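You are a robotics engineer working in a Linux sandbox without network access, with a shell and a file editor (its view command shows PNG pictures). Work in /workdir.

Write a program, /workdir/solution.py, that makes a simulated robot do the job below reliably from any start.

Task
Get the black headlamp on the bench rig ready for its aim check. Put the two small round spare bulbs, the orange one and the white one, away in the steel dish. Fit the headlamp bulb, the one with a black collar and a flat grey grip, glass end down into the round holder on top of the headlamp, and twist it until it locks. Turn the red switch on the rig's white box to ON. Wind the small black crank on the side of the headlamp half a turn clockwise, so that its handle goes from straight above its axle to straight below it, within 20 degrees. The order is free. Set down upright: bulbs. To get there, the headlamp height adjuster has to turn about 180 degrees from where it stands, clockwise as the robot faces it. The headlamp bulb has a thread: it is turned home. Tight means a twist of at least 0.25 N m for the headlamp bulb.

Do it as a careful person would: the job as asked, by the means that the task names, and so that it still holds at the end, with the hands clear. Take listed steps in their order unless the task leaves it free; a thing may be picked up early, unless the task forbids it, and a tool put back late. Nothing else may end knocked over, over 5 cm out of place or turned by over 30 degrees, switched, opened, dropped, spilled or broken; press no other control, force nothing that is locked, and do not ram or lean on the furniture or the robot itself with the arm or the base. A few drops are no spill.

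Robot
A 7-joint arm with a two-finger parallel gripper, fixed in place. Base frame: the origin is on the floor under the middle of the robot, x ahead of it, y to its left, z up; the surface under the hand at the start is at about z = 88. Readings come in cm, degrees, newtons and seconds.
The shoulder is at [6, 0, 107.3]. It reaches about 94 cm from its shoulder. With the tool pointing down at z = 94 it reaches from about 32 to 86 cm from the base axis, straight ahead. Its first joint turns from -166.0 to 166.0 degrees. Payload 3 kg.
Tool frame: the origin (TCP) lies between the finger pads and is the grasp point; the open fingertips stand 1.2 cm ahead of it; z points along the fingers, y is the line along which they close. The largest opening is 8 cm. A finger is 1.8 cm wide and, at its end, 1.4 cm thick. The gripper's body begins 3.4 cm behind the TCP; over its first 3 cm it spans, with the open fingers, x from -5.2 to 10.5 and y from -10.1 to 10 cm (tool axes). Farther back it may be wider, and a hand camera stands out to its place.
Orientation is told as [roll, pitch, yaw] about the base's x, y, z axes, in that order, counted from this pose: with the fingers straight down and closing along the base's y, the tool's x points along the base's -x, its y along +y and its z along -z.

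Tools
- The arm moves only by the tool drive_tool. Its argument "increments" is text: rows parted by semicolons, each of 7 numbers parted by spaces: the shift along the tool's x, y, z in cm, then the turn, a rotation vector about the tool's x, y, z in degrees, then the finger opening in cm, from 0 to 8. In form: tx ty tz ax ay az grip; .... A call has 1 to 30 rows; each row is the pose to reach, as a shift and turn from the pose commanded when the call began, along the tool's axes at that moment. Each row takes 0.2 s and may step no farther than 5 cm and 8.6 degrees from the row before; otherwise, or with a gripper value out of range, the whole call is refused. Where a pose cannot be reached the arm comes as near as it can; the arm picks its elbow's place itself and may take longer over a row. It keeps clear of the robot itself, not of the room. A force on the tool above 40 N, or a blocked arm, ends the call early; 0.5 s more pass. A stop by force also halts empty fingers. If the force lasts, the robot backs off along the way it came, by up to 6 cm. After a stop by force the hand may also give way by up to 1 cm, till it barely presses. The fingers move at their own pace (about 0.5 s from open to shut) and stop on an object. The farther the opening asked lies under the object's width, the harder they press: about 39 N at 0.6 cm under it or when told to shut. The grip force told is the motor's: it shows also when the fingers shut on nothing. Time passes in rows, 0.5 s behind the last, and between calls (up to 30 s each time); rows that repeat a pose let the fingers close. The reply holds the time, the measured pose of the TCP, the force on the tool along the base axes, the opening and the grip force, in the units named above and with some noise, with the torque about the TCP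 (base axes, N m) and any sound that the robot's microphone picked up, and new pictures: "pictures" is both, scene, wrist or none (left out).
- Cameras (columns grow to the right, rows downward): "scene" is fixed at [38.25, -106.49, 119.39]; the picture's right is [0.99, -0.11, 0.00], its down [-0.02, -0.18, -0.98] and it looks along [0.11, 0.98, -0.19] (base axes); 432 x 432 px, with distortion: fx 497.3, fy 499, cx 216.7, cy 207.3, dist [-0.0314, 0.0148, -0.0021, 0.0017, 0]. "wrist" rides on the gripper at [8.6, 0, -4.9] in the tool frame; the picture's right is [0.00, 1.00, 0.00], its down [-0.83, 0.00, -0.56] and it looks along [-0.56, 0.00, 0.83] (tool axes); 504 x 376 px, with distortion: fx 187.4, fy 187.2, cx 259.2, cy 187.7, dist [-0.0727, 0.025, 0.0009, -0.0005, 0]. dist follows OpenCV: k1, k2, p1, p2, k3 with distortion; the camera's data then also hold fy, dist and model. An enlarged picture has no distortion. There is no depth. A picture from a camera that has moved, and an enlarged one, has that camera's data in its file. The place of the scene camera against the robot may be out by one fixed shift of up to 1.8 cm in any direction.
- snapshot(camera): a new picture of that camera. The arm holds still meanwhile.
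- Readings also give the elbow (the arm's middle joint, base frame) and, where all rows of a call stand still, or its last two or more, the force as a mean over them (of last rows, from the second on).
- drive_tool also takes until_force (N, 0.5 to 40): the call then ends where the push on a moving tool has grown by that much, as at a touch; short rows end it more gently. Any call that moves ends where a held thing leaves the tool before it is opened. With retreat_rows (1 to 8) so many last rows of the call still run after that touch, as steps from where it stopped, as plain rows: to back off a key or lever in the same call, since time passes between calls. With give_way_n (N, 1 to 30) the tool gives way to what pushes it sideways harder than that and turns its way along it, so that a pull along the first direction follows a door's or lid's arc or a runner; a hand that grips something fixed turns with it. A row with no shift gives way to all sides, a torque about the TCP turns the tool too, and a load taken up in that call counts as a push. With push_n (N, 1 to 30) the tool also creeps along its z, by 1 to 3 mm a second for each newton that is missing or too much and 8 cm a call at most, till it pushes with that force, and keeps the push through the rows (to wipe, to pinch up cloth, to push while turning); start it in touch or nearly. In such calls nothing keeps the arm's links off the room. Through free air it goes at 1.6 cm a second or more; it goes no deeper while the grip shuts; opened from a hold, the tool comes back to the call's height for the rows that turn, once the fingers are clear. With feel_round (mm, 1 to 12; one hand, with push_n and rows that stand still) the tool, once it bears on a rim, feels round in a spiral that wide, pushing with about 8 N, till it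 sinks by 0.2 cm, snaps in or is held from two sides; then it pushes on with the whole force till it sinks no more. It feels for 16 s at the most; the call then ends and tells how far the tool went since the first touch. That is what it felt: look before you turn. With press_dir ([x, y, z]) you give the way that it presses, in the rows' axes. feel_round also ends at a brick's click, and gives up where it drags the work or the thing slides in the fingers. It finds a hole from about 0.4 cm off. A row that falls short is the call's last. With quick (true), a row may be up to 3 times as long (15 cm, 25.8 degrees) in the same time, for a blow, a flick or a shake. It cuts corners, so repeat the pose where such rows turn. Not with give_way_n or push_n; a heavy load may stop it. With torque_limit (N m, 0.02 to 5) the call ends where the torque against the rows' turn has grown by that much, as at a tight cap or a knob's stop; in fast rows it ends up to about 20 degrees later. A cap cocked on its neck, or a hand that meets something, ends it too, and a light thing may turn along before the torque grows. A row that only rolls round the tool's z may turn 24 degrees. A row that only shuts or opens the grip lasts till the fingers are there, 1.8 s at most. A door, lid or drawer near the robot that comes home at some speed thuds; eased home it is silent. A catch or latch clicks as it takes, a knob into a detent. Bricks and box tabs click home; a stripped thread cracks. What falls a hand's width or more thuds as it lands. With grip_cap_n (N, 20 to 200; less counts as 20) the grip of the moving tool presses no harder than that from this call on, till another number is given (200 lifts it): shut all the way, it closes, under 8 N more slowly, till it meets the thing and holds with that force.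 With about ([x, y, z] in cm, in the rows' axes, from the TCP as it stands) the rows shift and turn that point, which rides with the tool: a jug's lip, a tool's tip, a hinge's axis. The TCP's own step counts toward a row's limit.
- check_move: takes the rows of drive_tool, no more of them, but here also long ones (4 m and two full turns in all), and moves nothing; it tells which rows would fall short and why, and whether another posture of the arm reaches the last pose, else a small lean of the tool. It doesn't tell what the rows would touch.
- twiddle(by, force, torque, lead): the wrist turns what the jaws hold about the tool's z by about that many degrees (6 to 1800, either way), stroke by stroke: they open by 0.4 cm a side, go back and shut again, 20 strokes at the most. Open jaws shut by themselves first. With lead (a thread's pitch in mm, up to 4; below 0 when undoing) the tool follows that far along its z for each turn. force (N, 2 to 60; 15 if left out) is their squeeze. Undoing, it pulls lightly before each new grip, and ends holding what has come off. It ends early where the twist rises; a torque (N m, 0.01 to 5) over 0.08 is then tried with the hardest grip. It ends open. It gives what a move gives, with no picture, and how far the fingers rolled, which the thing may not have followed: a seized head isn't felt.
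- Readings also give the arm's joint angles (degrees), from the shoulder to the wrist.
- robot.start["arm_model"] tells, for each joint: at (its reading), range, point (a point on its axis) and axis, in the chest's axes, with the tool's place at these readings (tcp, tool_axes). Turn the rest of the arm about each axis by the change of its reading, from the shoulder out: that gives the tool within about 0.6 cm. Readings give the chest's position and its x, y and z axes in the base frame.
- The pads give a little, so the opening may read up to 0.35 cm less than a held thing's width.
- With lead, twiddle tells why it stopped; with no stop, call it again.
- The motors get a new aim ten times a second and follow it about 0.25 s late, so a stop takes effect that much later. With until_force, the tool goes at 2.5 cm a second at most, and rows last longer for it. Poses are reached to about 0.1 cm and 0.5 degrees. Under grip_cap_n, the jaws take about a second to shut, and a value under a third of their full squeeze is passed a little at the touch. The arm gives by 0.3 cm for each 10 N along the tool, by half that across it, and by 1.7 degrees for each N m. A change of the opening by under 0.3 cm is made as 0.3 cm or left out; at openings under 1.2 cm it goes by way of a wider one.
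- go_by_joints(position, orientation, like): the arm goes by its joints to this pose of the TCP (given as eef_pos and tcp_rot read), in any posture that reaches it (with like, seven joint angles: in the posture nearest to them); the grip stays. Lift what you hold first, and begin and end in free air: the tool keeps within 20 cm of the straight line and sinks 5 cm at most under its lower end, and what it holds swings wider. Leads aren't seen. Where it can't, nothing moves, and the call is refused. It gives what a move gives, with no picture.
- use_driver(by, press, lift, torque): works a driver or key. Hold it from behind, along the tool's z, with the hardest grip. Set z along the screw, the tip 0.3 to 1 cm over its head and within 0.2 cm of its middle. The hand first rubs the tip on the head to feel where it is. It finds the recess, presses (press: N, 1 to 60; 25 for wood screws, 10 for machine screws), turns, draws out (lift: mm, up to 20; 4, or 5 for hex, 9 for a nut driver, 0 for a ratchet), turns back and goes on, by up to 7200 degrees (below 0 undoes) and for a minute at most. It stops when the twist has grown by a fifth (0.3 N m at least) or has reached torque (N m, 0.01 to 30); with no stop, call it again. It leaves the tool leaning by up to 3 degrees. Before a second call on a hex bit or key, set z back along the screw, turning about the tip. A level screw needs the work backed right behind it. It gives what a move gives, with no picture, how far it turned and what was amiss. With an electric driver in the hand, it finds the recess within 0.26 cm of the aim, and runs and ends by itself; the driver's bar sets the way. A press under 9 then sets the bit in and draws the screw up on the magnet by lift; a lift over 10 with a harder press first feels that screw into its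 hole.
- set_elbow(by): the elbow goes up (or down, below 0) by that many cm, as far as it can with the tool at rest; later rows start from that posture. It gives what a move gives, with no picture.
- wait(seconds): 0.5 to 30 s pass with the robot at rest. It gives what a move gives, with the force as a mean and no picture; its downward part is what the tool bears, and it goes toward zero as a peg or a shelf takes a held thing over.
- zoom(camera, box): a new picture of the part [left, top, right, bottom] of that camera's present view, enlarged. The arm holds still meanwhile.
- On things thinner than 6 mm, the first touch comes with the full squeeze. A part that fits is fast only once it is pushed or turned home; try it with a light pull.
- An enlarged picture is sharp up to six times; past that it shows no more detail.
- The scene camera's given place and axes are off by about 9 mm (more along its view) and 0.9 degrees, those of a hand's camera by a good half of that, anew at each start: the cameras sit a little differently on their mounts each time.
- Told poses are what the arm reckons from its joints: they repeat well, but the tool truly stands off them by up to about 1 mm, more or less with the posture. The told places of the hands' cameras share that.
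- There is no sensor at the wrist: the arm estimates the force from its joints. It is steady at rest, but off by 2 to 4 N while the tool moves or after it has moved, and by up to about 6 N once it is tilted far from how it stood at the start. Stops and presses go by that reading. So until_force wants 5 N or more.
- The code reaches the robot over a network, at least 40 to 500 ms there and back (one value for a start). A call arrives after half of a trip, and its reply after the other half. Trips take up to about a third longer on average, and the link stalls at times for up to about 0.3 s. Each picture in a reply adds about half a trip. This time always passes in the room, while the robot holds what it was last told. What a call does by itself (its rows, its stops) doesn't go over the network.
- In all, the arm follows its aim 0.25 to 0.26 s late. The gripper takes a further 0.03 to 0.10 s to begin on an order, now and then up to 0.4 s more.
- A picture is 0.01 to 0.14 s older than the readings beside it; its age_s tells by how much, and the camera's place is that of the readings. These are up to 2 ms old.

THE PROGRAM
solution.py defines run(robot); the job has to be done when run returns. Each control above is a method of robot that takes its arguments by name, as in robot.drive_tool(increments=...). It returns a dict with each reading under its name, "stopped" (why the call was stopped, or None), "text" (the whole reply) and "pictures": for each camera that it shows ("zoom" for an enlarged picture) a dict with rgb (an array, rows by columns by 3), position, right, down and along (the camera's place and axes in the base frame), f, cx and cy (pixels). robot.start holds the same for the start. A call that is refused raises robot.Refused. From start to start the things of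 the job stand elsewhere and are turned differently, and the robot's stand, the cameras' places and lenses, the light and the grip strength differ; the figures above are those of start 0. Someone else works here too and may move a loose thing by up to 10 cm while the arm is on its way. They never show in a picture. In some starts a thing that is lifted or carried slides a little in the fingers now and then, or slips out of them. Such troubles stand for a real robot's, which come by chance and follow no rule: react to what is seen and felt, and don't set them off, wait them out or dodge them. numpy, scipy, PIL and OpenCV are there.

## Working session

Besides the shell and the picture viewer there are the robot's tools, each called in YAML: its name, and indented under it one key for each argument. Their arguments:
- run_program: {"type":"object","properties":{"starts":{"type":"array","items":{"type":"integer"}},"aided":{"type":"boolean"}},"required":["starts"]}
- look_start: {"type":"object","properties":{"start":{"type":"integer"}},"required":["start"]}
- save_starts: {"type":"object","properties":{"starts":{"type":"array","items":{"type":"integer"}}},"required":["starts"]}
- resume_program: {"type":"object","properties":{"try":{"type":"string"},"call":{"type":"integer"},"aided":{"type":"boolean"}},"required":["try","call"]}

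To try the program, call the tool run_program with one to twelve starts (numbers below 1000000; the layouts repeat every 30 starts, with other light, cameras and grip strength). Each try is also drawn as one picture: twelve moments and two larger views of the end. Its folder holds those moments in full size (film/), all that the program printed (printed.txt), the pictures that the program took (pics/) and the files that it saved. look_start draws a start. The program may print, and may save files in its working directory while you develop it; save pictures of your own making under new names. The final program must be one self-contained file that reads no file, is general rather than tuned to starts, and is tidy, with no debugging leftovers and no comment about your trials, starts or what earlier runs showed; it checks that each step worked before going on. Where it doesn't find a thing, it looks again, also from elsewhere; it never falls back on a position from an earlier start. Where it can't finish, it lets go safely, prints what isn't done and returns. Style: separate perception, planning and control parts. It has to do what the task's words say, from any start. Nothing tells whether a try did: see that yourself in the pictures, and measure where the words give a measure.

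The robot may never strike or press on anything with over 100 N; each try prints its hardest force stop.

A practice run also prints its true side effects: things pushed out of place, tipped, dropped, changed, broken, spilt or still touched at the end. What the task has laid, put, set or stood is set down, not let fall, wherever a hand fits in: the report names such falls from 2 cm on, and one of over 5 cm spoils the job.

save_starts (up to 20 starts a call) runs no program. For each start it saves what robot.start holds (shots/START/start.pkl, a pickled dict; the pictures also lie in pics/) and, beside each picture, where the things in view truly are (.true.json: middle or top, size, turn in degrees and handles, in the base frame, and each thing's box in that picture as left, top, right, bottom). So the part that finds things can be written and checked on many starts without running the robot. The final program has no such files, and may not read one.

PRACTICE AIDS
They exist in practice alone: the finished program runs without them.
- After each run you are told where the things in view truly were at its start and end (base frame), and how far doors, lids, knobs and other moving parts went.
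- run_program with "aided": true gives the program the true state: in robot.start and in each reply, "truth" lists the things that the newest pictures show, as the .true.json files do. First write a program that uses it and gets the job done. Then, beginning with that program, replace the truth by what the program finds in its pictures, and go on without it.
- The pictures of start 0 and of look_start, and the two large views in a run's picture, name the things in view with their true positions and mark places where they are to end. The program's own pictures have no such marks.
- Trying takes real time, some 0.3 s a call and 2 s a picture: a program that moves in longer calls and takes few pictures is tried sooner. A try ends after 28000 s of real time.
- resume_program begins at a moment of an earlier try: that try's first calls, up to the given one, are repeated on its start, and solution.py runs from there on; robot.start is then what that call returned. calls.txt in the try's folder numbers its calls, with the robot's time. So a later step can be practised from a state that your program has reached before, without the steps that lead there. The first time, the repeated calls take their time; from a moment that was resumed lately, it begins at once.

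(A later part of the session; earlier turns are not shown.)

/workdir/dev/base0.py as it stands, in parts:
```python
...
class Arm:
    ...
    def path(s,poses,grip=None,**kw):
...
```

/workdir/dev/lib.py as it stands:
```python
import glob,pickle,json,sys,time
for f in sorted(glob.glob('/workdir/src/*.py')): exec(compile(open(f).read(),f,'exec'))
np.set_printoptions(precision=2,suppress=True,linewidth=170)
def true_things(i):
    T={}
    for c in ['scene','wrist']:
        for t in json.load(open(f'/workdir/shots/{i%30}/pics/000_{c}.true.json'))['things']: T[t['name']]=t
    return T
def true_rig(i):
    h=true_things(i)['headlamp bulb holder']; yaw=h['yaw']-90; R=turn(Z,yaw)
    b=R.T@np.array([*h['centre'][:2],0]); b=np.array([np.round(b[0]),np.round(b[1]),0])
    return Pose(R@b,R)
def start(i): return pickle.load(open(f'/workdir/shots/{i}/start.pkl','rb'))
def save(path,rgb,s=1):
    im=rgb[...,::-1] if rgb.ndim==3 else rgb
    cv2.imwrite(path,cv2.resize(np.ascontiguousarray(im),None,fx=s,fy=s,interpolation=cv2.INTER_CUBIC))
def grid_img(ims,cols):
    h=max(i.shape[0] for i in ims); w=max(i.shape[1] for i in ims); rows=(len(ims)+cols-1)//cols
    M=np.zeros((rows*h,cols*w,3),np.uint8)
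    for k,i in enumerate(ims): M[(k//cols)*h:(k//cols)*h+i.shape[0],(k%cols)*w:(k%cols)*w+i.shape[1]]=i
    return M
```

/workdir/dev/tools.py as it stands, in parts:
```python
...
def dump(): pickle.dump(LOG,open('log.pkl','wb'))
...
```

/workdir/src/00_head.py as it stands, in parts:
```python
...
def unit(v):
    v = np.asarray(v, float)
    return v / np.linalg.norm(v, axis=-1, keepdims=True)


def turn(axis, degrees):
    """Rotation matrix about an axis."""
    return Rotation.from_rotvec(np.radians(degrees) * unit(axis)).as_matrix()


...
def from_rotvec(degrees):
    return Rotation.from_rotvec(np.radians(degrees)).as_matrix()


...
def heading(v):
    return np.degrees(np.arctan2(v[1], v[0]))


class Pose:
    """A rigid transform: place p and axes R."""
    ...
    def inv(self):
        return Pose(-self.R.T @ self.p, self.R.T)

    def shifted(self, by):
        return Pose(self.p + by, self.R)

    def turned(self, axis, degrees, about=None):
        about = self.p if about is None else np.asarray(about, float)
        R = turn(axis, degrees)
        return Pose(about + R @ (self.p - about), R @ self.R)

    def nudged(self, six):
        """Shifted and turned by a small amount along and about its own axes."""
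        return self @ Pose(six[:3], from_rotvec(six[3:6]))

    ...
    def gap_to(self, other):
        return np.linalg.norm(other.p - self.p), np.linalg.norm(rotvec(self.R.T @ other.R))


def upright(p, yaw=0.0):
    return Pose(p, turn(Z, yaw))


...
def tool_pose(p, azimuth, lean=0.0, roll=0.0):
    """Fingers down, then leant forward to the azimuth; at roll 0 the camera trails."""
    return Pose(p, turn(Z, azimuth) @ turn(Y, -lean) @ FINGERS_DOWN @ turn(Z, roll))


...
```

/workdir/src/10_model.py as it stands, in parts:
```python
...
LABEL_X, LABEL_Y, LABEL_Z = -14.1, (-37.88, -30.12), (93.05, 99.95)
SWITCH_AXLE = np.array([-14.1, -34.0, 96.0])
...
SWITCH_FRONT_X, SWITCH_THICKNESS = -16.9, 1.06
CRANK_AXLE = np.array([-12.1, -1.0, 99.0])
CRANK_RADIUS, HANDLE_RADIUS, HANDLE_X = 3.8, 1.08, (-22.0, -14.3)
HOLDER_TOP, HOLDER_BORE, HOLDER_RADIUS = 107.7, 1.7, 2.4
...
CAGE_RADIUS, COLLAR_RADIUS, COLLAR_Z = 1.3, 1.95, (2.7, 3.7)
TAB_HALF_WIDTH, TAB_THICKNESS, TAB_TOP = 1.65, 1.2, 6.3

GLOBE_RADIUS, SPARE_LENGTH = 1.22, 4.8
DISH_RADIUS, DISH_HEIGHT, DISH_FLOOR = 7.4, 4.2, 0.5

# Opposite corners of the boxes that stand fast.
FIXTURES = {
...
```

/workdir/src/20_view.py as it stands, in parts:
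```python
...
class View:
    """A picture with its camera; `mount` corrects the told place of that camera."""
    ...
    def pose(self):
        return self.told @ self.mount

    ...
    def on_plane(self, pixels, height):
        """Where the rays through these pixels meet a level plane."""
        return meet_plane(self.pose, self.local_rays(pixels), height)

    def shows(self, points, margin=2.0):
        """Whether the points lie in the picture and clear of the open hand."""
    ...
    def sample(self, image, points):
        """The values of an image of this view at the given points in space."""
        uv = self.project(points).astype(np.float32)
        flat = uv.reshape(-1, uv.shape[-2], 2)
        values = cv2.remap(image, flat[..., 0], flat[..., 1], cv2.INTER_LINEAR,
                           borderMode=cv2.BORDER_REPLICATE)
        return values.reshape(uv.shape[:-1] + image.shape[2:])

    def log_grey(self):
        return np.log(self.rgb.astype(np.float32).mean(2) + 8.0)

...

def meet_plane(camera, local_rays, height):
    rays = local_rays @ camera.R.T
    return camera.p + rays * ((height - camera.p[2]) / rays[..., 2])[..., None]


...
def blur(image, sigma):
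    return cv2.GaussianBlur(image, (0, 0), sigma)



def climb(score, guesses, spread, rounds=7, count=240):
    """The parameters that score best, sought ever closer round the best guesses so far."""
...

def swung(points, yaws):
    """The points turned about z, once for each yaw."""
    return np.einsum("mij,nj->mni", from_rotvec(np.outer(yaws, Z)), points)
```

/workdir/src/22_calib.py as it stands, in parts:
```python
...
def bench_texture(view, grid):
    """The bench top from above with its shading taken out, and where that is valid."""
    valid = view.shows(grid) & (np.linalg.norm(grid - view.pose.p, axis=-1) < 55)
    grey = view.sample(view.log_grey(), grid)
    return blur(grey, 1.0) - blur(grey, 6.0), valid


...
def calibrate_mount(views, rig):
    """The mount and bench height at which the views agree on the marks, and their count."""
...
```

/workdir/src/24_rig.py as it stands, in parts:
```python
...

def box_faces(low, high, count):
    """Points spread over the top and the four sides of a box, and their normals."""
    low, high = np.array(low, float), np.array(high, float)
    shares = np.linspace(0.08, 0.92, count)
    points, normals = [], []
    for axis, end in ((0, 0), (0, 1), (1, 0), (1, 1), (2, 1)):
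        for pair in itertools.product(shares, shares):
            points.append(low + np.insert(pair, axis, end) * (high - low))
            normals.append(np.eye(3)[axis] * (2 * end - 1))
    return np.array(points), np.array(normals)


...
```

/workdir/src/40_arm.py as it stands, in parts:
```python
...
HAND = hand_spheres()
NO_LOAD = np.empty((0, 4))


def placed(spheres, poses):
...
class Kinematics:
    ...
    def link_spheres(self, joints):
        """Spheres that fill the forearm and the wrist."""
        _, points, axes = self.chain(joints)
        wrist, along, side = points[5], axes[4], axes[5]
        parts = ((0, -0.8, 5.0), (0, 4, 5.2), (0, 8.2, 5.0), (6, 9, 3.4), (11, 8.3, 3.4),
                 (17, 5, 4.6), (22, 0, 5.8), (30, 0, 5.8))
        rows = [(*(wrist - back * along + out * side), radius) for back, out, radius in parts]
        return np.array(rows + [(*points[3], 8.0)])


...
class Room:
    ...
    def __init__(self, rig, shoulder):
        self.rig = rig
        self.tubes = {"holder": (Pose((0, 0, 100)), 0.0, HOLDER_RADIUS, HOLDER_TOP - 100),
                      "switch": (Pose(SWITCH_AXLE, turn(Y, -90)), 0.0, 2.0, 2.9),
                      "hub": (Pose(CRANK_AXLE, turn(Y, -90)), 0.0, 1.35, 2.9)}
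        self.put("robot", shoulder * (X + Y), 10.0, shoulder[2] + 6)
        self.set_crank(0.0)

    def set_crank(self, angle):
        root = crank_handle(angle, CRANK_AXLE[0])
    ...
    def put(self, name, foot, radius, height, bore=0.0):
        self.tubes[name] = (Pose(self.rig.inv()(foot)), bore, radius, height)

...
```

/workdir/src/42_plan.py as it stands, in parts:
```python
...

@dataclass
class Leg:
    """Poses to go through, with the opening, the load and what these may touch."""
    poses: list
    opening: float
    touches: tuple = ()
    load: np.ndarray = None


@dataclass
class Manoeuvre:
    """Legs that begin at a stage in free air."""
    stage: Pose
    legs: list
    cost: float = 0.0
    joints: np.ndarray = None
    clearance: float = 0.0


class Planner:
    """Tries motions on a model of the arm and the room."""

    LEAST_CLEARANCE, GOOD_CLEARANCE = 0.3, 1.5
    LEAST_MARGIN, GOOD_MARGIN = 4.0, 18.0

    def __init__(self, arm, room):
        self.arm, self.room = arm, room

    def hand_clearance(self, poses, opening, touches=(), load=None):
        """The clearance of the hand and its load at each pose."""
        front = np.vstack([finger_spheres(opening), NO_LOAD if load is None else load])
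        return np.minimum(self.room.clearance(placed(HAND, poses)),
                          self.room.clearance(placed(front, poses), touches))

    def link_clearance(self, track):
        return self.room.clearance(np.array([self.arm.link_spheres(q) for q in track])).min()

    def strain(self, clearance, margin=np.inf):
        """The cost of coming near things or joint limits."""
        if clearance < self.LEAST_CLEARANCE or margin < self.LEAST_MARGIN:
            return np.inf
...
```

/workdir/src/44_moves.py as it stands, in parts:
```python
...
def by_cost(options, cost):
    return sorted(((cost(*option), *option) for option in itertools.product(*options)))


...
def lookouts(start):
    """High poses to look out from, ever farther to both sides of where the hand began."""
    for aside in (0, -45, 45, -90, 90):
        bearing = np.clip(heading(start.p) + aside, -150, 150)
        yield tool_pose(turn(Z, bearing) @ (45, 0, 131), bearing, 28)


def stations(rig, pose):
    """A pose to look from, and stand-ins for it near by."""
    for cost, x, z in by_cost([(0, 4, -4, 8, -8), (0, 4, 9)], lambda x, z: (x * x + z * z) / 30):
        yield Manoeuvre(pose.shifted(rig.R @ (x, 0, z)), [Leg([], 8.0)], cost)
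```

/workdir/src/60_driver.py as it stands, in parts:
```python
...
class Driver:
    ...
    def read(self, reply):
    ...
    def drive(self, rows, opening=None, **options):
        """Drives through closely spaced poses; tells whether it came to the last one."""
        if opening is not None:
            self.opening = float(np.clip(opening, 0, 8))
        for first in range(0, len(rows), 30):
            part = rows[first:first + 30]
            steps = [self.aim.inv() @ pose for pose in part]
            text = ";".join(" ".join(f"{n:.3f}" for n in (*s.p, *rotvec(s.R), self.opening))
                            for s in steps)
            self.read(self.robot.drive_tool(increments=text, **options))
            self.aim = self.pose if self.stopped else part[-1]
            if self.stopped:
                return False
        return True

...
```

View /workdir/dev/m1.png

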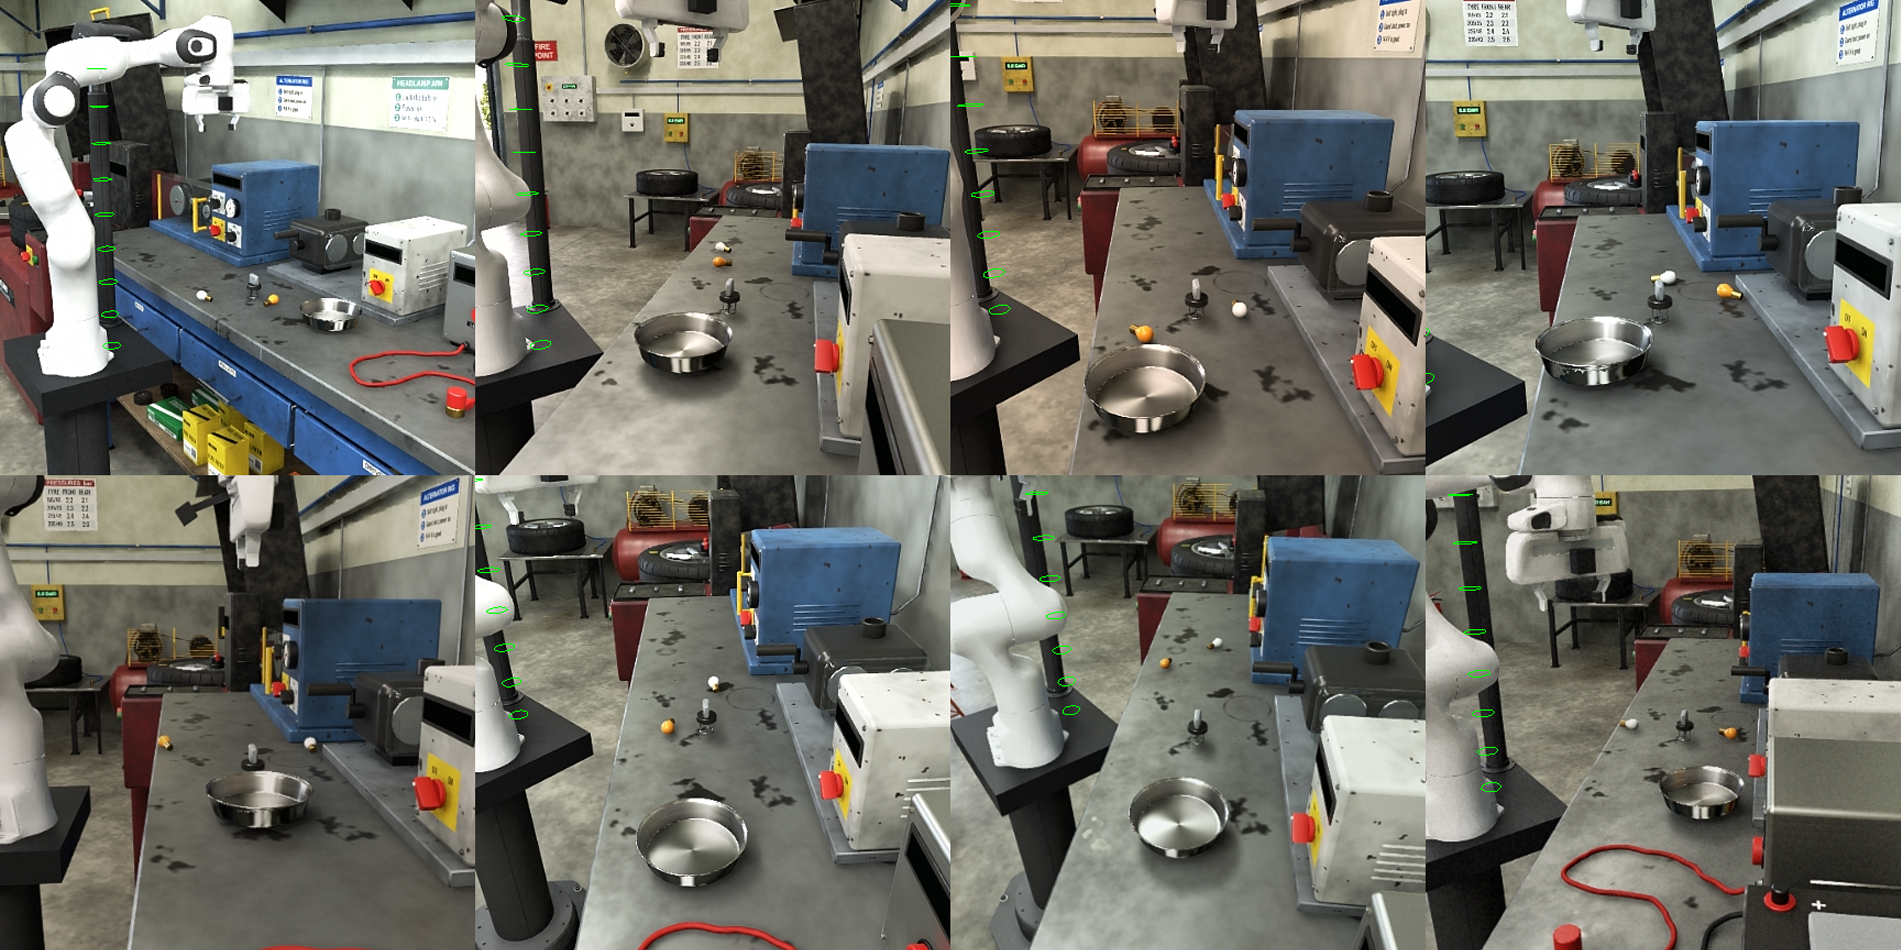

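```bash
cd /workdir
python - <<'E'
s=open('/workdir/src/40_arm.py').read()
s=s.replace('''        self.put("robot", shoulder * (X + Y), 10.0, shoulder[2] + 6)
''','''        self.put("robot", shoulder * (X + Y), 10.0, shoulder[2] + 6)
        self.put("mast", MAST, 3.0, 165.0)
        self.put("mast head", MAST + 152 * Z, 10.0, 16.0)
''')
s=s.replace('''NO_LOAD = np.empty((0, 4))
''','''NO_LOAD = np.empty((0, 4))
MAST = np.array([-14.5, 17.0, 0.0])
''')
s=s.replace('''        return np.array(rows + [(*points[3], 8.0)])''','''        return np.array(rows + [(*points[3], 8.5), (*(points[0] + 24 * axes[2]), 6.5)])''')
s=s.replace('Spheres that fill the forearm and the wrist.','Spheres that fill the wrist, the forearm and the elbow.')
open('/workdir/src/40_arm.py','w').write(s)
s=open('/workdir/src/44_moves.py').read()
s=s.replace('''    for aside in (0, -45, 45, -90, 90):
        bearing = np.clip(heading(start.p) + aside, -150, 150)
        yield tool_pose(turn(Z, bearing) @ (45, 0, 131), bearing, 28)
''','''    for aside in (0, -40, 0, 40, 80, 40, 0, -40, -80):
        bearing = np.clip(heading(start.p) + aside, -100, 90)
        yield tool_pose(turn(Z, bearing) @ (48, 0, 131), bearing, 28)
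''')
s=s.replace('''    for cost, x, z in by_cost([(0, 4, -4, 8, -8), (0, 4, 9)], lambda x, z: (x * x + z * z) / 30):
        yield Manoeuvre(pose.shifted(rig.R @ (x, 0, z)), [Leg([], 8.0)], cost)
''','''    options = [(0, 4, -4, 8, -8), (0, 4, 9), (0, -25, 25, -50, 50)]
    for cost, x, z, yaw in by_cost(options, lambda x, z, yaw: (x * x + z * z) / 30 + (yaw / 25) ** 2):
        yield Manoeuvre(pose.turned(Z, yaw).shifted(rig.R @ (x, 0, z)), [Leg([], 8.0)], cost)
''')
open('/workdir/src/44_moves.py','w').write(s)
s=open('/workdir/src/60_driver.py').read()
s=s.replace('''            self.aim = self.pose if self.stopped else part[-1]
''','''            distance, angle = self.pose.gap_to(part[-1])
            if not self.stopped and (distance > 1.5 or angle > 5):
                self.stopped = "it fell short"
            self.aim = self.pose if self.stopped else part[-1]
''')
open('/workdir/src/60_driver.py','w').write(s)
E
cat > dev/data.py <<'E'
exec(open('/workdir/dev/lib.py').read())
import os
class Data:
    def __init__(s,path,calib=True):
        s.i=int(path.split('start')[-1]); s.L=pickle.load(open(path+'/log.pkl','rb')); s.rig=true_rig(s.i); s.mount=Pose(); s.bench=88
        f=path+'/mount.pkl'
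        if calib:
            if not os.path.exists(f):
                m,h,n=calibrate_mount(s.views('view'),s.rig); pickle.dump((m.p,m.R,h,n),open(f,'wb'))
            p,R,s.bench,s.n=pickle.load(open(f,'rb')); s.mount=Pose(p,R)
    def views(s,tag,cam=None):
        out=[]
        for l in s.L:
            if l['tag']==tag and l['cam']!='scene' and (cam is None or l['cam']==cam):
                v=View(l['pic'],s.mount,l['cam']=='wrist'); v.truth=l['truth']; out.append(v)
        return out
SETS=[f'/workdir/runs/008_start{i}' for i in [0,1,7,12,17,26,28]]
E
cat > dev/v4.py <<'E'
exec(open('/workdir/dev/data.py').read())
ims=[]
for p in SETS[1:6]:
    D=Data(p); print(D.i,D.mount.p,round(D.bench,2),D.n)
    for t in sys.argv[1:]: ims+=[cv2.resize(v.rgb,None,fx=.62,fy=.62,interpolation=cv2.INTER_AREA) for v in D.views(t,'zoom')]
save('dev/m1.png',grid_img(ims,len(ims)//5))
E
python dev/v4.py holder crank label
```

```text
1 [-0.    0.36 -1.05] 88.12 298
7 [-0.32 -0.45  0.27] 87.97 468
12 [-0.26 -0.07  0.42] 88.05 498
17 [0.23 0.02 0.36] 87.95 533
26 [-0.03 -0.06 -0.07] 88.0 654
```

View /workdir/dev/m1.png

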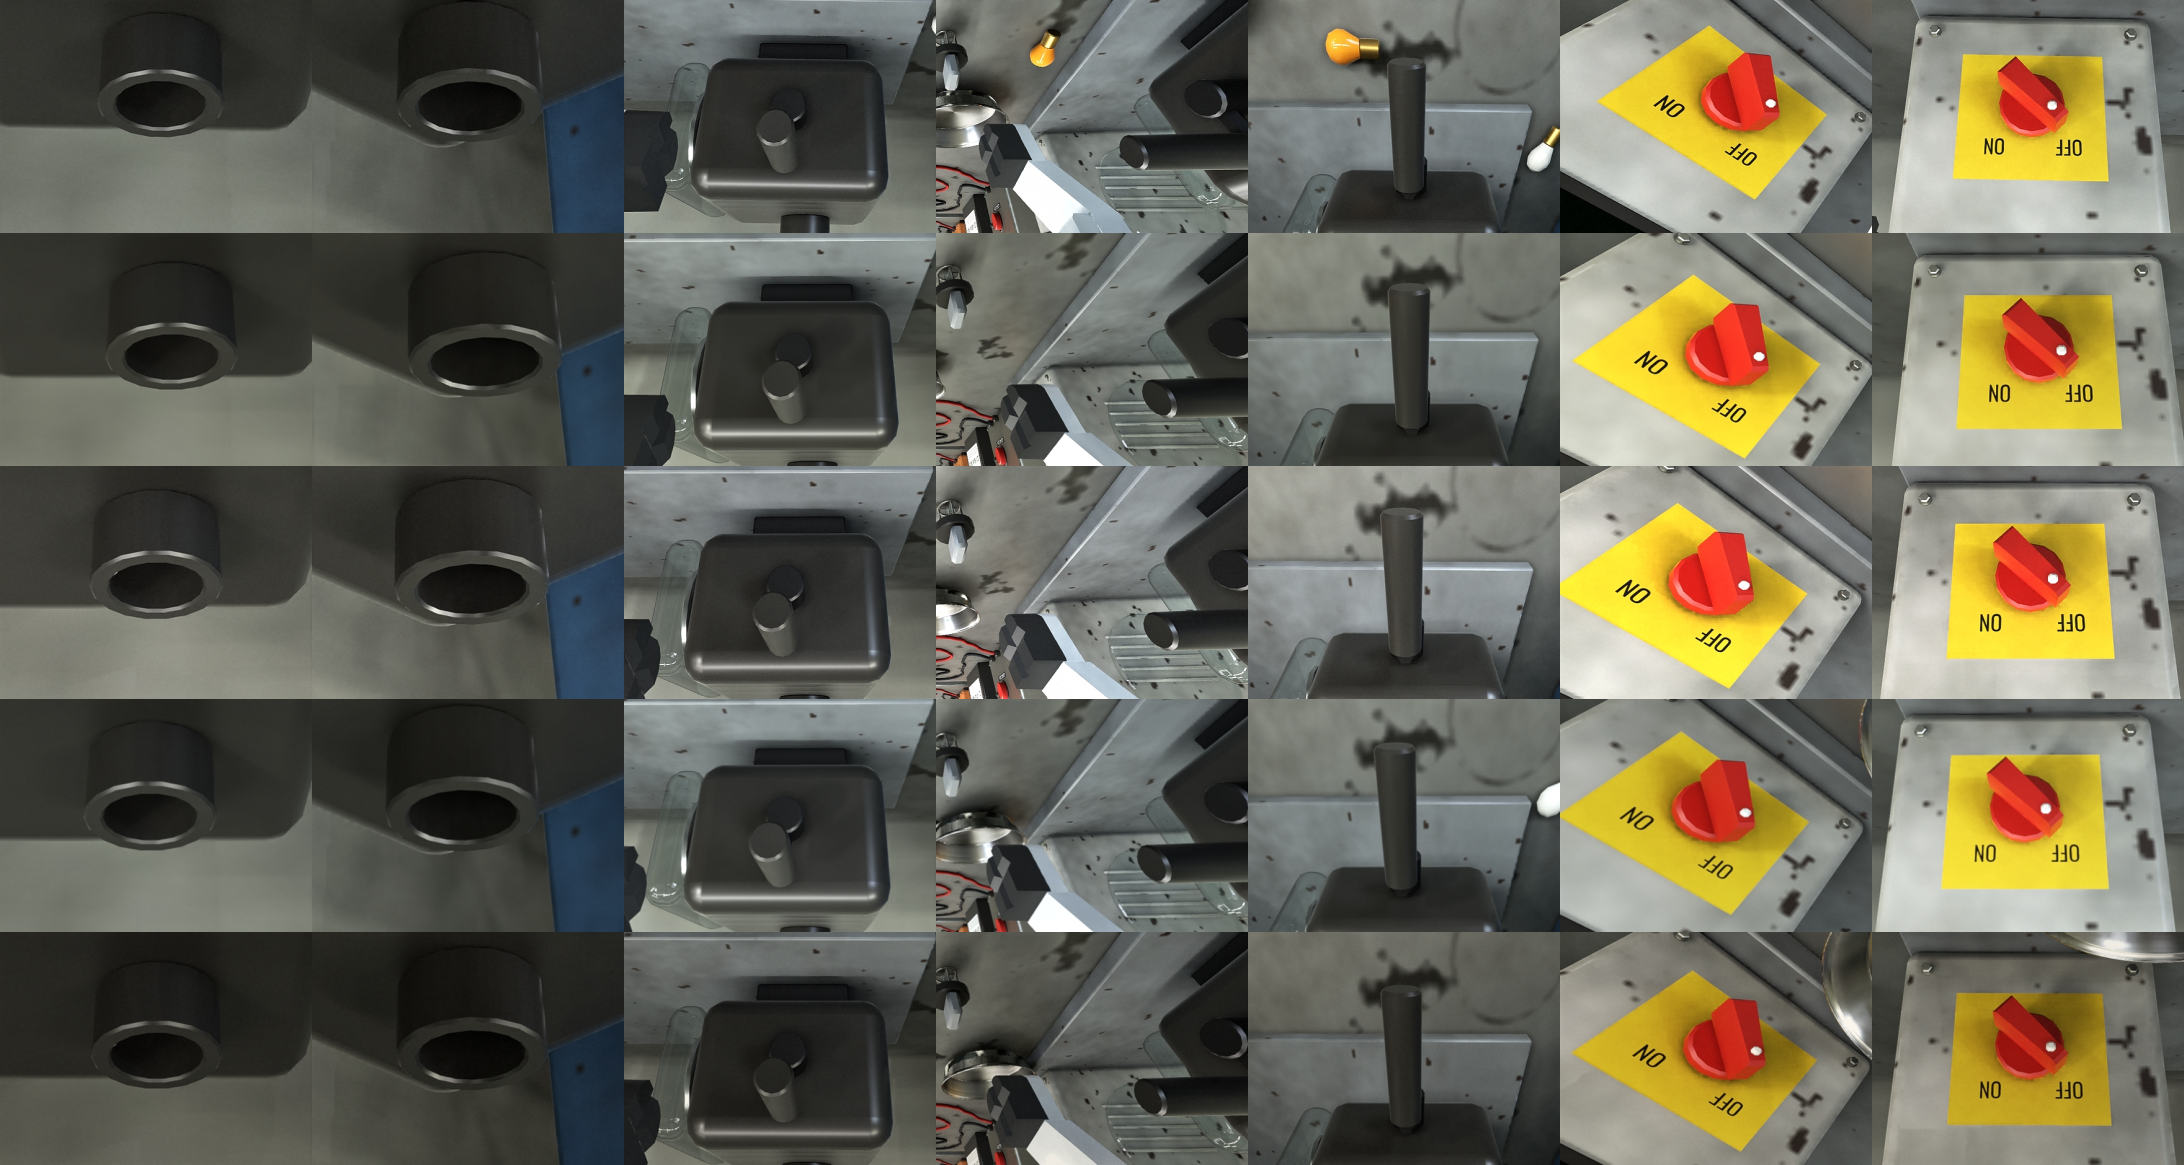

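```bash
cd /workdir; python dev/v4.py dish hbulb "indicator bulb" "brake light bulb" >/dev/null; cat > dev/v5.py <<'E'
exec(open('/workdir/dev/data.py').read())
D=Data(SETS[5]); save('dev/m2.png',grid_img([v.rgb for v in D.views('lookout')+D.views('view')],4),0.9)
E
python dev/v5.py
```

```text
(no output)
```

View /workdir/dev/m1.png

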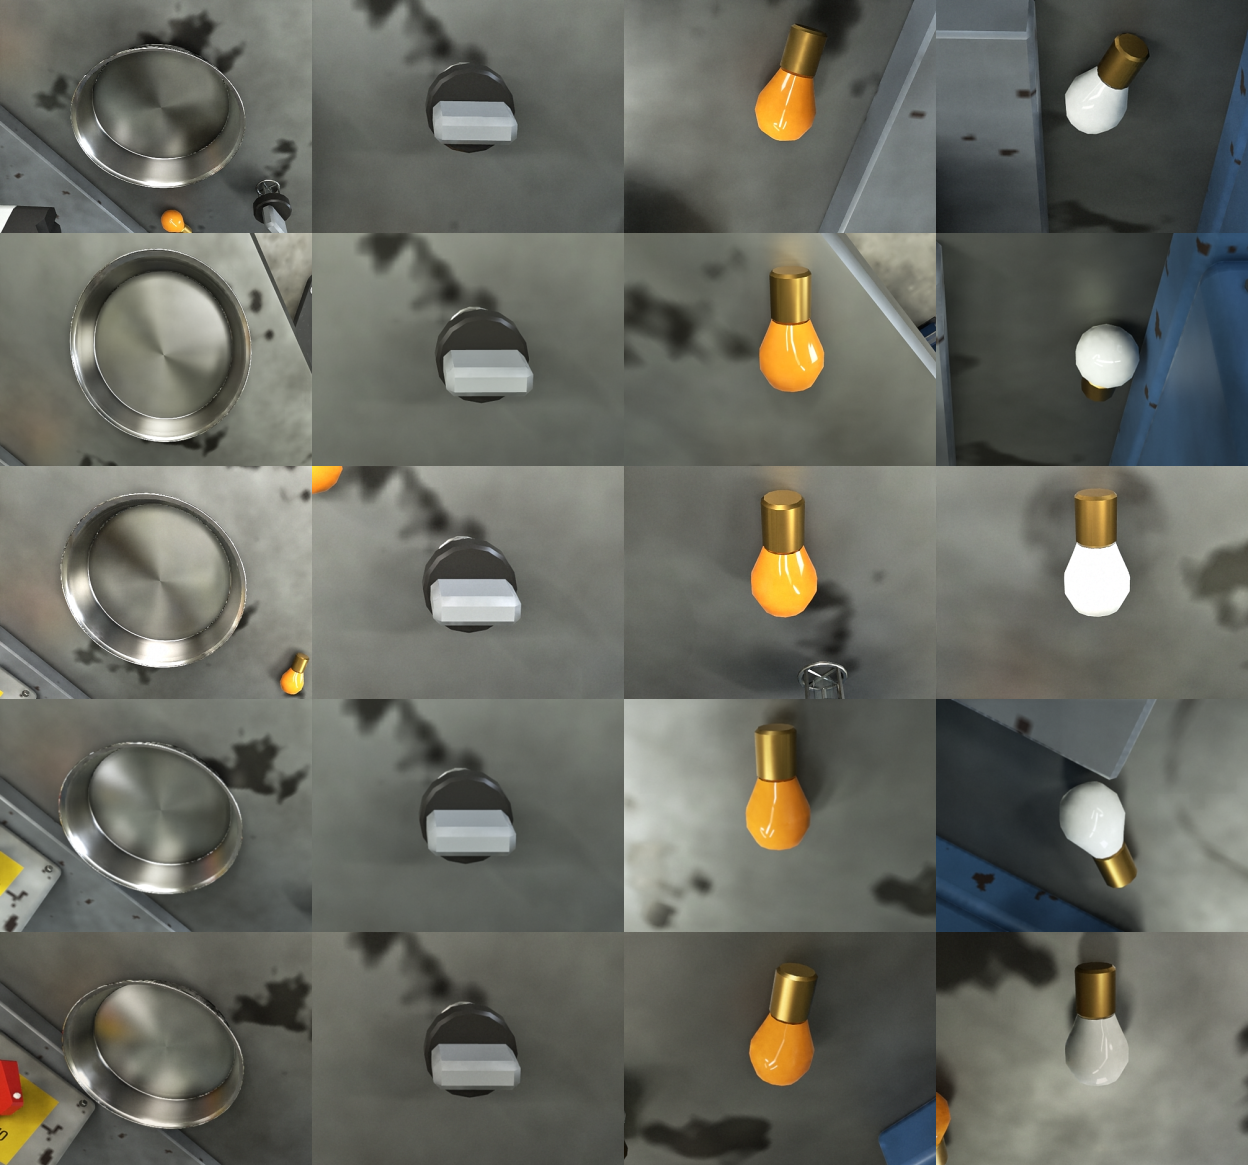

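View /workdir/dev/m2.png

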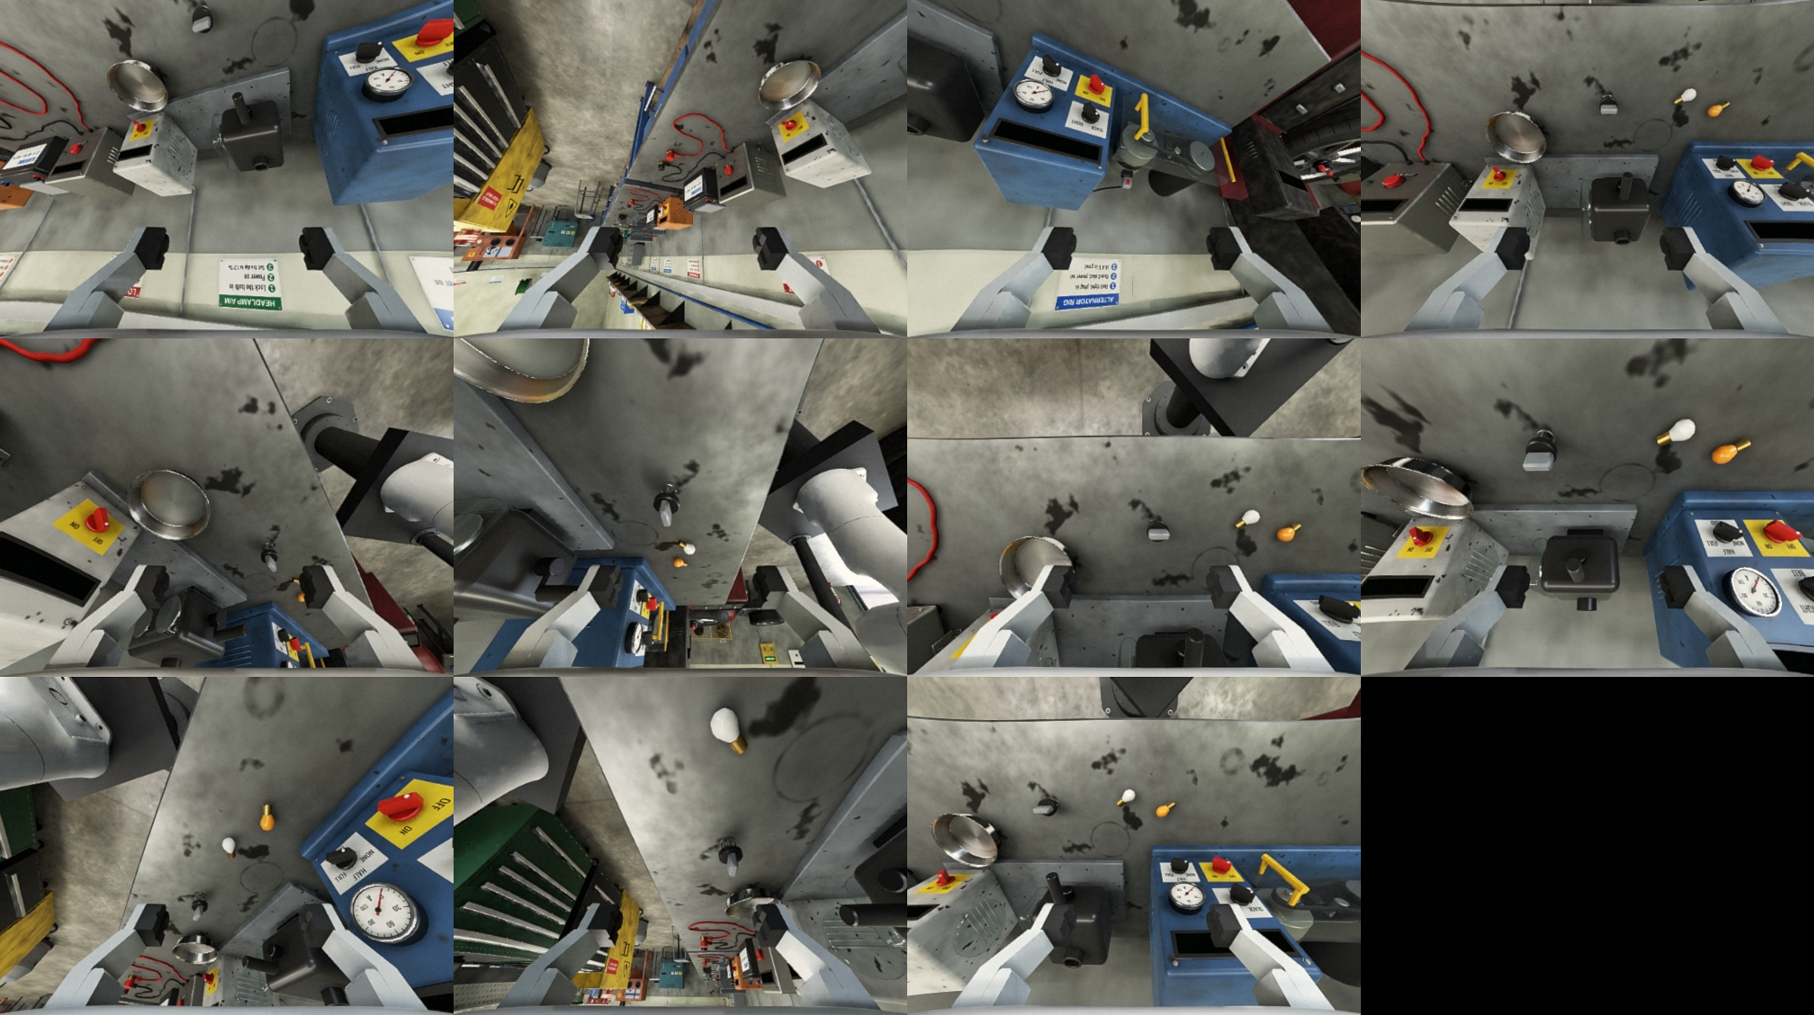

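```bash
cd /workdir; python - <<'E'
s=open('/workdir/src/10_model.py').read()
s=s.replace('''# Opposite corners of the boxes''','''
@dataclass
class Part:
    """A convex piece of a thing, and the tone in which it stands out from its ground."""
    corners: np.ndarray
    tone: str
    weight: float = 1.0
    solid: bool = True


def lathe(profile, frame=Pose(), sides=24):
    """The corners of a body of revolution about z; the profile holds (z, radius) pairs."""
    angles = np.linspace(0, 2 * np.pi, sides, endpoint=False)
    return frame([(r * np.cos(a), r * np.sin(a), z) for z, r in profile for a in angles])


def block(*spans):
    return np.array(list(itertools.product(*spans)), float)


def spare_parts(tone):
    """A lying spare bulb: origin in the middle of its globe, x from its base to the globe."""
    axis = Pose(R=turn(Y, 90 - SPARE_DROOP))
    pear = ((1.2, 0.3), (0.85, 0.9), (0.3, 1.2), (-0.3, 1.2), (-1.85, 0.72))
    return [Part(lathe(pear, axis), tone), Part(lathe(((-1.85, 0.73), (-3.55, 0.73)), axis), "warm")]


LABEL = Part(block([LABEL_X], LABEL_Y, LABEL_Z), "warm")
BORE = Part(lathe([(HOLDER_TOP - 0.1, HOLDER_BORE)]), "dark")
RIM = Part(lathe([(HOLDER_TOP - 0.1, HOLDER_RADIUS)]), "any", 0.5, solid=False)
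HANDLE = Part(lathe([(CRANK_AXLE[0] - x, HANDLE_RADIUS) for x in (HANDLE_X[0], -15.5)],
                    Pose(CRANK_RADIUS * Z, turn(Y, -90))), "any")
POINTER = Part(lathe([(LABEL_X - SWITCH_FRONT_X, 0.22)], Pose(1.5 * Z, turn(Y, -90))), "cool")
DISH = [Part(lathe([(DISH_HEIGHT, DISH_RADIUS)], sides=48), "any")]
COLLAR = Part(lathe([(z, COLLAR_RADIUS) for z in COLLAR_Z]), "dark")
TAB = Part(block((-TAB_HALF_WIDTH, TAB_HALF_WIDTH), (-TAB_THICKNESS / 2, TAB_THICKNESS / 2),
                 (COLLAR_Z[1], TAB_TOP)), "light")
SPARES = {"orange bulb": spare_parts("warm"), "white bulb": spare_parts("any")}

# Opposite corners of the boxes''').replace('GLOBE_RADIUS, SPARE_LENGTH = 1.22, 4.8','GLOBE_RADIUS, SPARE_DROOP = 1.22, 8.0')
open('/workdir/src/10_model.py','w').write(s)
s=open('/workdir/src/20_view.py').read()
a=s.index('    def log_grey'); b=s.index('def meet_plane')
s=s[:a]+'''    def tone(self, name):
        """The picture in one tone, on a log scale; "any" gives brightness and warmth."""
        red, green, blue = np.moveaxis(np.log(self.rgb.astype(np.float32) + 8.0), -1, 0)
        light, warm = (red + green + blue) / 3, red - blue
        light -= np.median(light)
        return {"light": light, "dark": -light, "warm": warm, "cool": -warm, "red": red - green,
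                "any": np.dstack([light, warm])}[name]

    def pixels_per_cm(self, point):
        return self.focal[0] / max(self.pose.inv()(point)[2], 1.0)


'''+s[b:]
open('/workdir/src/20_view.py','w').write(s)
s=open('/workdir/src/22_calib.py').read()
s=s.replace('view.log_grey()','view.tone("light")')
open('/workdir/src/22_calib.py','w').write(s)
E
cat > src/23_fit.py <<'E'


# ---- Fitting the outline of a thing to pictures --------------------------------------

def outline(parts, eye, count=48):
    """For each part, points on the visible stretches of its outline and the ways outward."""
    middles = [part.corners.mean(0) for part in parts]
    ahead = unit(np.mean(middles, 0) - eye)
    across = np.linalg.svd(ahead[None])[2][1:]

    def flat(points):
        return (100 * (points - eye) @ across.T / ((points - eye) @ ahead)[:, None]).astype(np.float32)

    rings = [part.corners[cv2.convexHull(flat(part.corners), returnPoints=False)[:, 0]] for part in parts]
    edges = []
    for ring, middle in zip(rings, middles):
        closed = np.vstack([ring, ring[:1]])
        marks = np.append(0, np.cumsum(np.linalg.norm(np.diff(flat(closed), axis=0), axis=1)))
        at = (np.arange(count) + 0.5) / count * marks[-1]
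        points = np.column_stack([np.interp(at, marks, column) for column in closed.T])
        outward = unit(np.cross(np.diff(closed, axis=0)[np.searchsorted(marks, at) - 1], points - eye))
        outward *= np.sign(np.sum(outward * (points - middle), 1, keepdims=True))
        seen = np.ones(count, bool)
        for other, cover, its_middle in zip(parts, rings, middles):
            if other.solid and np.linalg.norm(its_middle - eye) < np.linalg.norm(middle - eye):
                seen &= [cv2.pointPolygonTest(flat(cover), point.tolist(), False) < 0 for point in flat(points)]
        edges.append((points[seen], outward[seen]))
    return edges


def outline_score(views, parts, pose, width):
    """A function that rates small changes of a pose by the contrast across its outlines."""
    probes = []
    for view in views:
        for part, (points, outward) in zip(parts, outline(parts, pose.inv()(view.pose.p))):
            seen = view.shows(pose(points))
            if seen.sum() > 3:
                scale = view.pixels_per_cm(pose(points[seen]).mean(0))
                reach = max(width, 1.2 / scale) * outward[seen]
                image = blur(view.tone(part.tone), max(0.6 * width * scale, 0.7))
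                probes.append((view, image, part, np.vstack([points[seen] - reach, points[seen] + reach])))

    def score(changes):
        turns, total = from_rotvec(changes[:, 3:]), np.zeros(len(changes))
        for view, image, part, points in probes:
            moved = pose(np.einsum("mij,nj->mni", turns, points) + changes[:, None, :3])
            inner, outer = np.split(view.sample(image, moved), 2, axis=1)
            step = np.linalg.norm(inner - outer, axis=-1) if part.tone == "any" else inner - outer
            total += part.weight * np.sum(step / (np.abs(step) + 0.25), 1)
        return total / (sum(part.weight * len(points) / 2 for *_, part, points in probes) + 10)

    return score


def fit(views, parts, pose, spread, widths=(0.3, 0.12, 0.05)):
    """The pose that suits the pictures best, and how well: 0 is no outline, 1 a perfect one.

    `spread` tells how far off the first pose may be, along and about its own axes.
    """
    for width in widths:
        score = outline_score(views, parts, pose, width)
        change, quality = climb(score, np.zeros(6), np.multiply(spread, width / widths[0]), 6, 160)
        pose = pose.nudged(change)
    return pose, quality
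E
python - <<'E'
s=open('/workdir/src/24_rig.py').read()
a=s.index('def box_faces')
s=s[:a]+'''def box_faces(xs, ys, zs):
    """Points spread over the top, the front and the sides of a box, and their normals."""
    low, high = np.transpose([xs, ys, zs])
    shares = np.linspace(0.1, 0.9, 3)
    faces = [(low + np.insert(pair, axis, end) * (high - low), np.eye(3)[axis] * (2 * end - 1))
             for axis, end in ((0, 0), (1, 0), (1, 1), (2, 1))
             for pair in itertools.product(shares, shares)]
    return np.array(faces).transpose(1, 0, 2)


def rig_paint():
    """Patches of the rig: their tone, its least value, their points and their normals."""
    label = block([LABEL_X], np.add(LABEL_Y, (0.8, -0.8)), np.linspace(*np.add(LABEL_Z, (0.8, -0.8)), 3))
    margin = block([LABEL_X], np.add(LABEL_Y, (-1.4, 1.4)), np.linspace(*LABEL_Z, 3))
    return [("warm", 0.55, label, np.tile(-X, (6, 1))),
            ("cool", -0.4, margin, np.tile(-X, (6, 1))),
            ("light", -0.3, margin, np.tile(-X, (6, 1))),
            ("red", 0.55, SWITCH_AXLE - np.outer((0.8, 1.6, 2.4), X), np.zeros((3, 3))),
            ("dark", 0.3, *box_faces((-12, 5), (-8.5, 7), (93, 105))),
            ("cool", 0.2, *box_faces((-19, 5), (19.7, 40), (111, 118)))]


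def find_rig(views):
    """The rig's rough pose, and how well its worst patch fits (-1 to 1).

    Each red spot is tried as the rig's switch, with the rig facing every way.
    """
    patches = [([np.clip((blur(view.tone(tone), 1.2) - least) / 0.2, -1, 1) for view in views], *shape)
               for tone, least, *shape in rig_paint()]

    def fits(tries):
        turns, rows = from_rotvec(np.outer(tries[:, 2], Z)), []
        for images, points, normals in patches:
            points = np.einsum("mij,nj->mni", turns, points - SWITCH_AXLE * (X + Y))
            points += (tries * (X + Y))[:, None]
            normals = np.einsum("mij,nj->mni", turns, normals)
            total, count = 0, 2
            for view, image in zip(views, images):
                seen = view.shows(points) & (np.sum((view.pose.p - points) * normals, -1) >= 0)
                total, count = total + np.sum(view.sample(image, points) * seen, 1), count + seen.sum(1)
            rows.append(total / count)
        return np.array(rows)

    spots = [view.on_plane(pixel, SWITCH_AXLE[2]) for view in views for pixel in
             cv2.connectedComponentsWithStats(np.uint8(blur(view.tone("red"), 1.0) > 0.7))[3][1:]]
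    guesses = [(*spot[:2], yaw) for spot in spots if np.linalg.norm(spot[:2]) < 120 for yaw in range(0, 360, 6)]
    if not guesses:
        return None, -1.0
    best, _ = climb(lambda tries: fits(tries).sum(0), guesses, (1.2, 1.2, 4.0))
    return upright(best * (X + Y), best[2]) @ Pose(-SWITCH_AXLE * (X + Y)), fits(best[None]).min()
'''
open('/workdir/src/24_rig.py','w').write(s)
s=open('/workdir/src/20_view.py').read()
s=s[:s.index('\n\ndef swung')]
open('/workdir/src/20_view.py','w').write(s)
E
cat > dev/r1.py <<'E'
exec(open('/workdir/dev/data.py').read())
def err(rig,r): e=rig.inv()@r; return '%s %s %5.1f'%(e([-14,-34,0])[:2]-[-14,-34],e.p[:2],heading(e.R[:,0]))
for i in [0,1,5,7,9,12,15,17,21,25,26,28]:
    D=Data(f'runs/008_start{i}',False); lo=D.views('lookout'); st=D.views('start')
    for n,vs in (('st+1',st+lo[:1]),('st+2',st+lo[:2]),('+view',st+lo[:2]+D.views('view')[:1])):
        t=time.time(); r,f=find_rig(vs); print(i,n,err(D.rig,r),round(f,2),end=' | ')
    print(round(time.time()-t,1))
E
python dev/r1.py
```

```text
0 st+1 [0.12 0.  ] [-0.38  0.21]   0.8 0.75 | 0 st+2 [0.08 0.07] [-0.39  0.25]   0.8 0.75 | 0 +view [0.11 0.02] [-0.39  0.22]   0.8 0.75 | 0.3
1 st+1 [-0.34 -0.25] [ 0.92 -0.79]  -2.1 0.0 | 1 st+2 [-0.34 -0.25] [ 0.92 -0.79]  -2.1 0.0 | 1 +view [0.07 0.09] [ 1.66 -0.61]  -2.7 0.0 | 0.4
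5 st+1 [-0.09 -0.23] [ 2.89 -1.62]  -5.1 0.75 | 5 st+2 [-0.07 -0.36] [ 2.85 -1.71]  -5.0 0.75 | 5 +view [-0.   -0.39] [ 0.07 -0.42]  -0.1 0.79 | 0.4
7 st+1 [0.06 0.54] [-0.1   0.61]   0.3 0.71 | 7 st+2 [0.03 0.55] [-0.11  0.6 ]   0.2 0.71 | 7 +view [0.05 0.55] [-0.02  0.58]   0.1 0.71 | 0.4
9 st+1 [-39.02  98.2 ] [-89.65  67.39] 107.4 0.0 | 9 st+2 [ 0.01 -1.11] [-0.09 -1.07]   0.2 0.57 | 9 +view [ 0.01 -1.11] [-0.09 -1.07]   0.2 0.57 | 0.2
12 st+1 [0.19 0.05] [-1.07  0.54]   2.1 0.0 | 12 st+2 [0.19 0.05] [-1.07  0.54]   2.1 0.0 | 12 +view [-0.09 -0.42] [-3.45  0.77]   5.6 0.33 | 0.4
15 st+1 [ 0.5  -0.08] [ 0.52 -0.09]  -0.0 0.58 | 15 st+2 [ 0.56 -0.23] [ 0.46 -0.19]   0.2 0.68 | 15 +view [ 0.56 -0.23] [ 0.46 -0.19]   0.2 0.68 | 0.2
17 st+1 [ 0.34 -0.5 ] [-0.28 -0.25]   1.0 0.6 | 17 st+2 [-0.21  0.23] [-0.12  0.19]  -0.2 0.75 | 17 +view [ 0.02 -0.1 ] [-0.19 -0.01]   0.4 0.79 | 0.4
21 st+1 [-37.19  85.15] [-82.86  32.47] 142.9 0.0 | 21 st+2 [ 0.28 -0.05] [0.04 0.05]   0.4 0.6 | 21 +view [ 0.28 -0.05] [0.04 0.05]   0.4 0.6 | 0.2
25 st+1 [-5.25 68.83] [-27.61  70.64]  35.5 -0.01 | 25 st+2 [-1.   -0.02] [-0.82 -0.1 ]  -0.3 0.59 | 25 +view [-1.   -0.02] [-0.82 -0.1 ]  -0.3 0.59 | 0.2
26 st+1 [ 0.33 -0.29] [ 0.32 -0.29]   0.0 0.72 | 26 st+2 [ 0.37 -0.34] [ 0.26 -0.29]   0.2 0.78 | 26 +view [ 0.39 -0.36] [ 0.31 -0.33]   0.1 0.78 | 0.3
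28 st+1 [-0.09 -0.57] [ 0.58 -0.85]  -1.1 0.0 | 28 st+2 [-0.09 -0.57] [ 0.58 -0.85]  -1.1 0.0 | 28 +view [-0.18 -0.04] [ 0.34 -0.25]  -0.9 0.0 | 0.3
```

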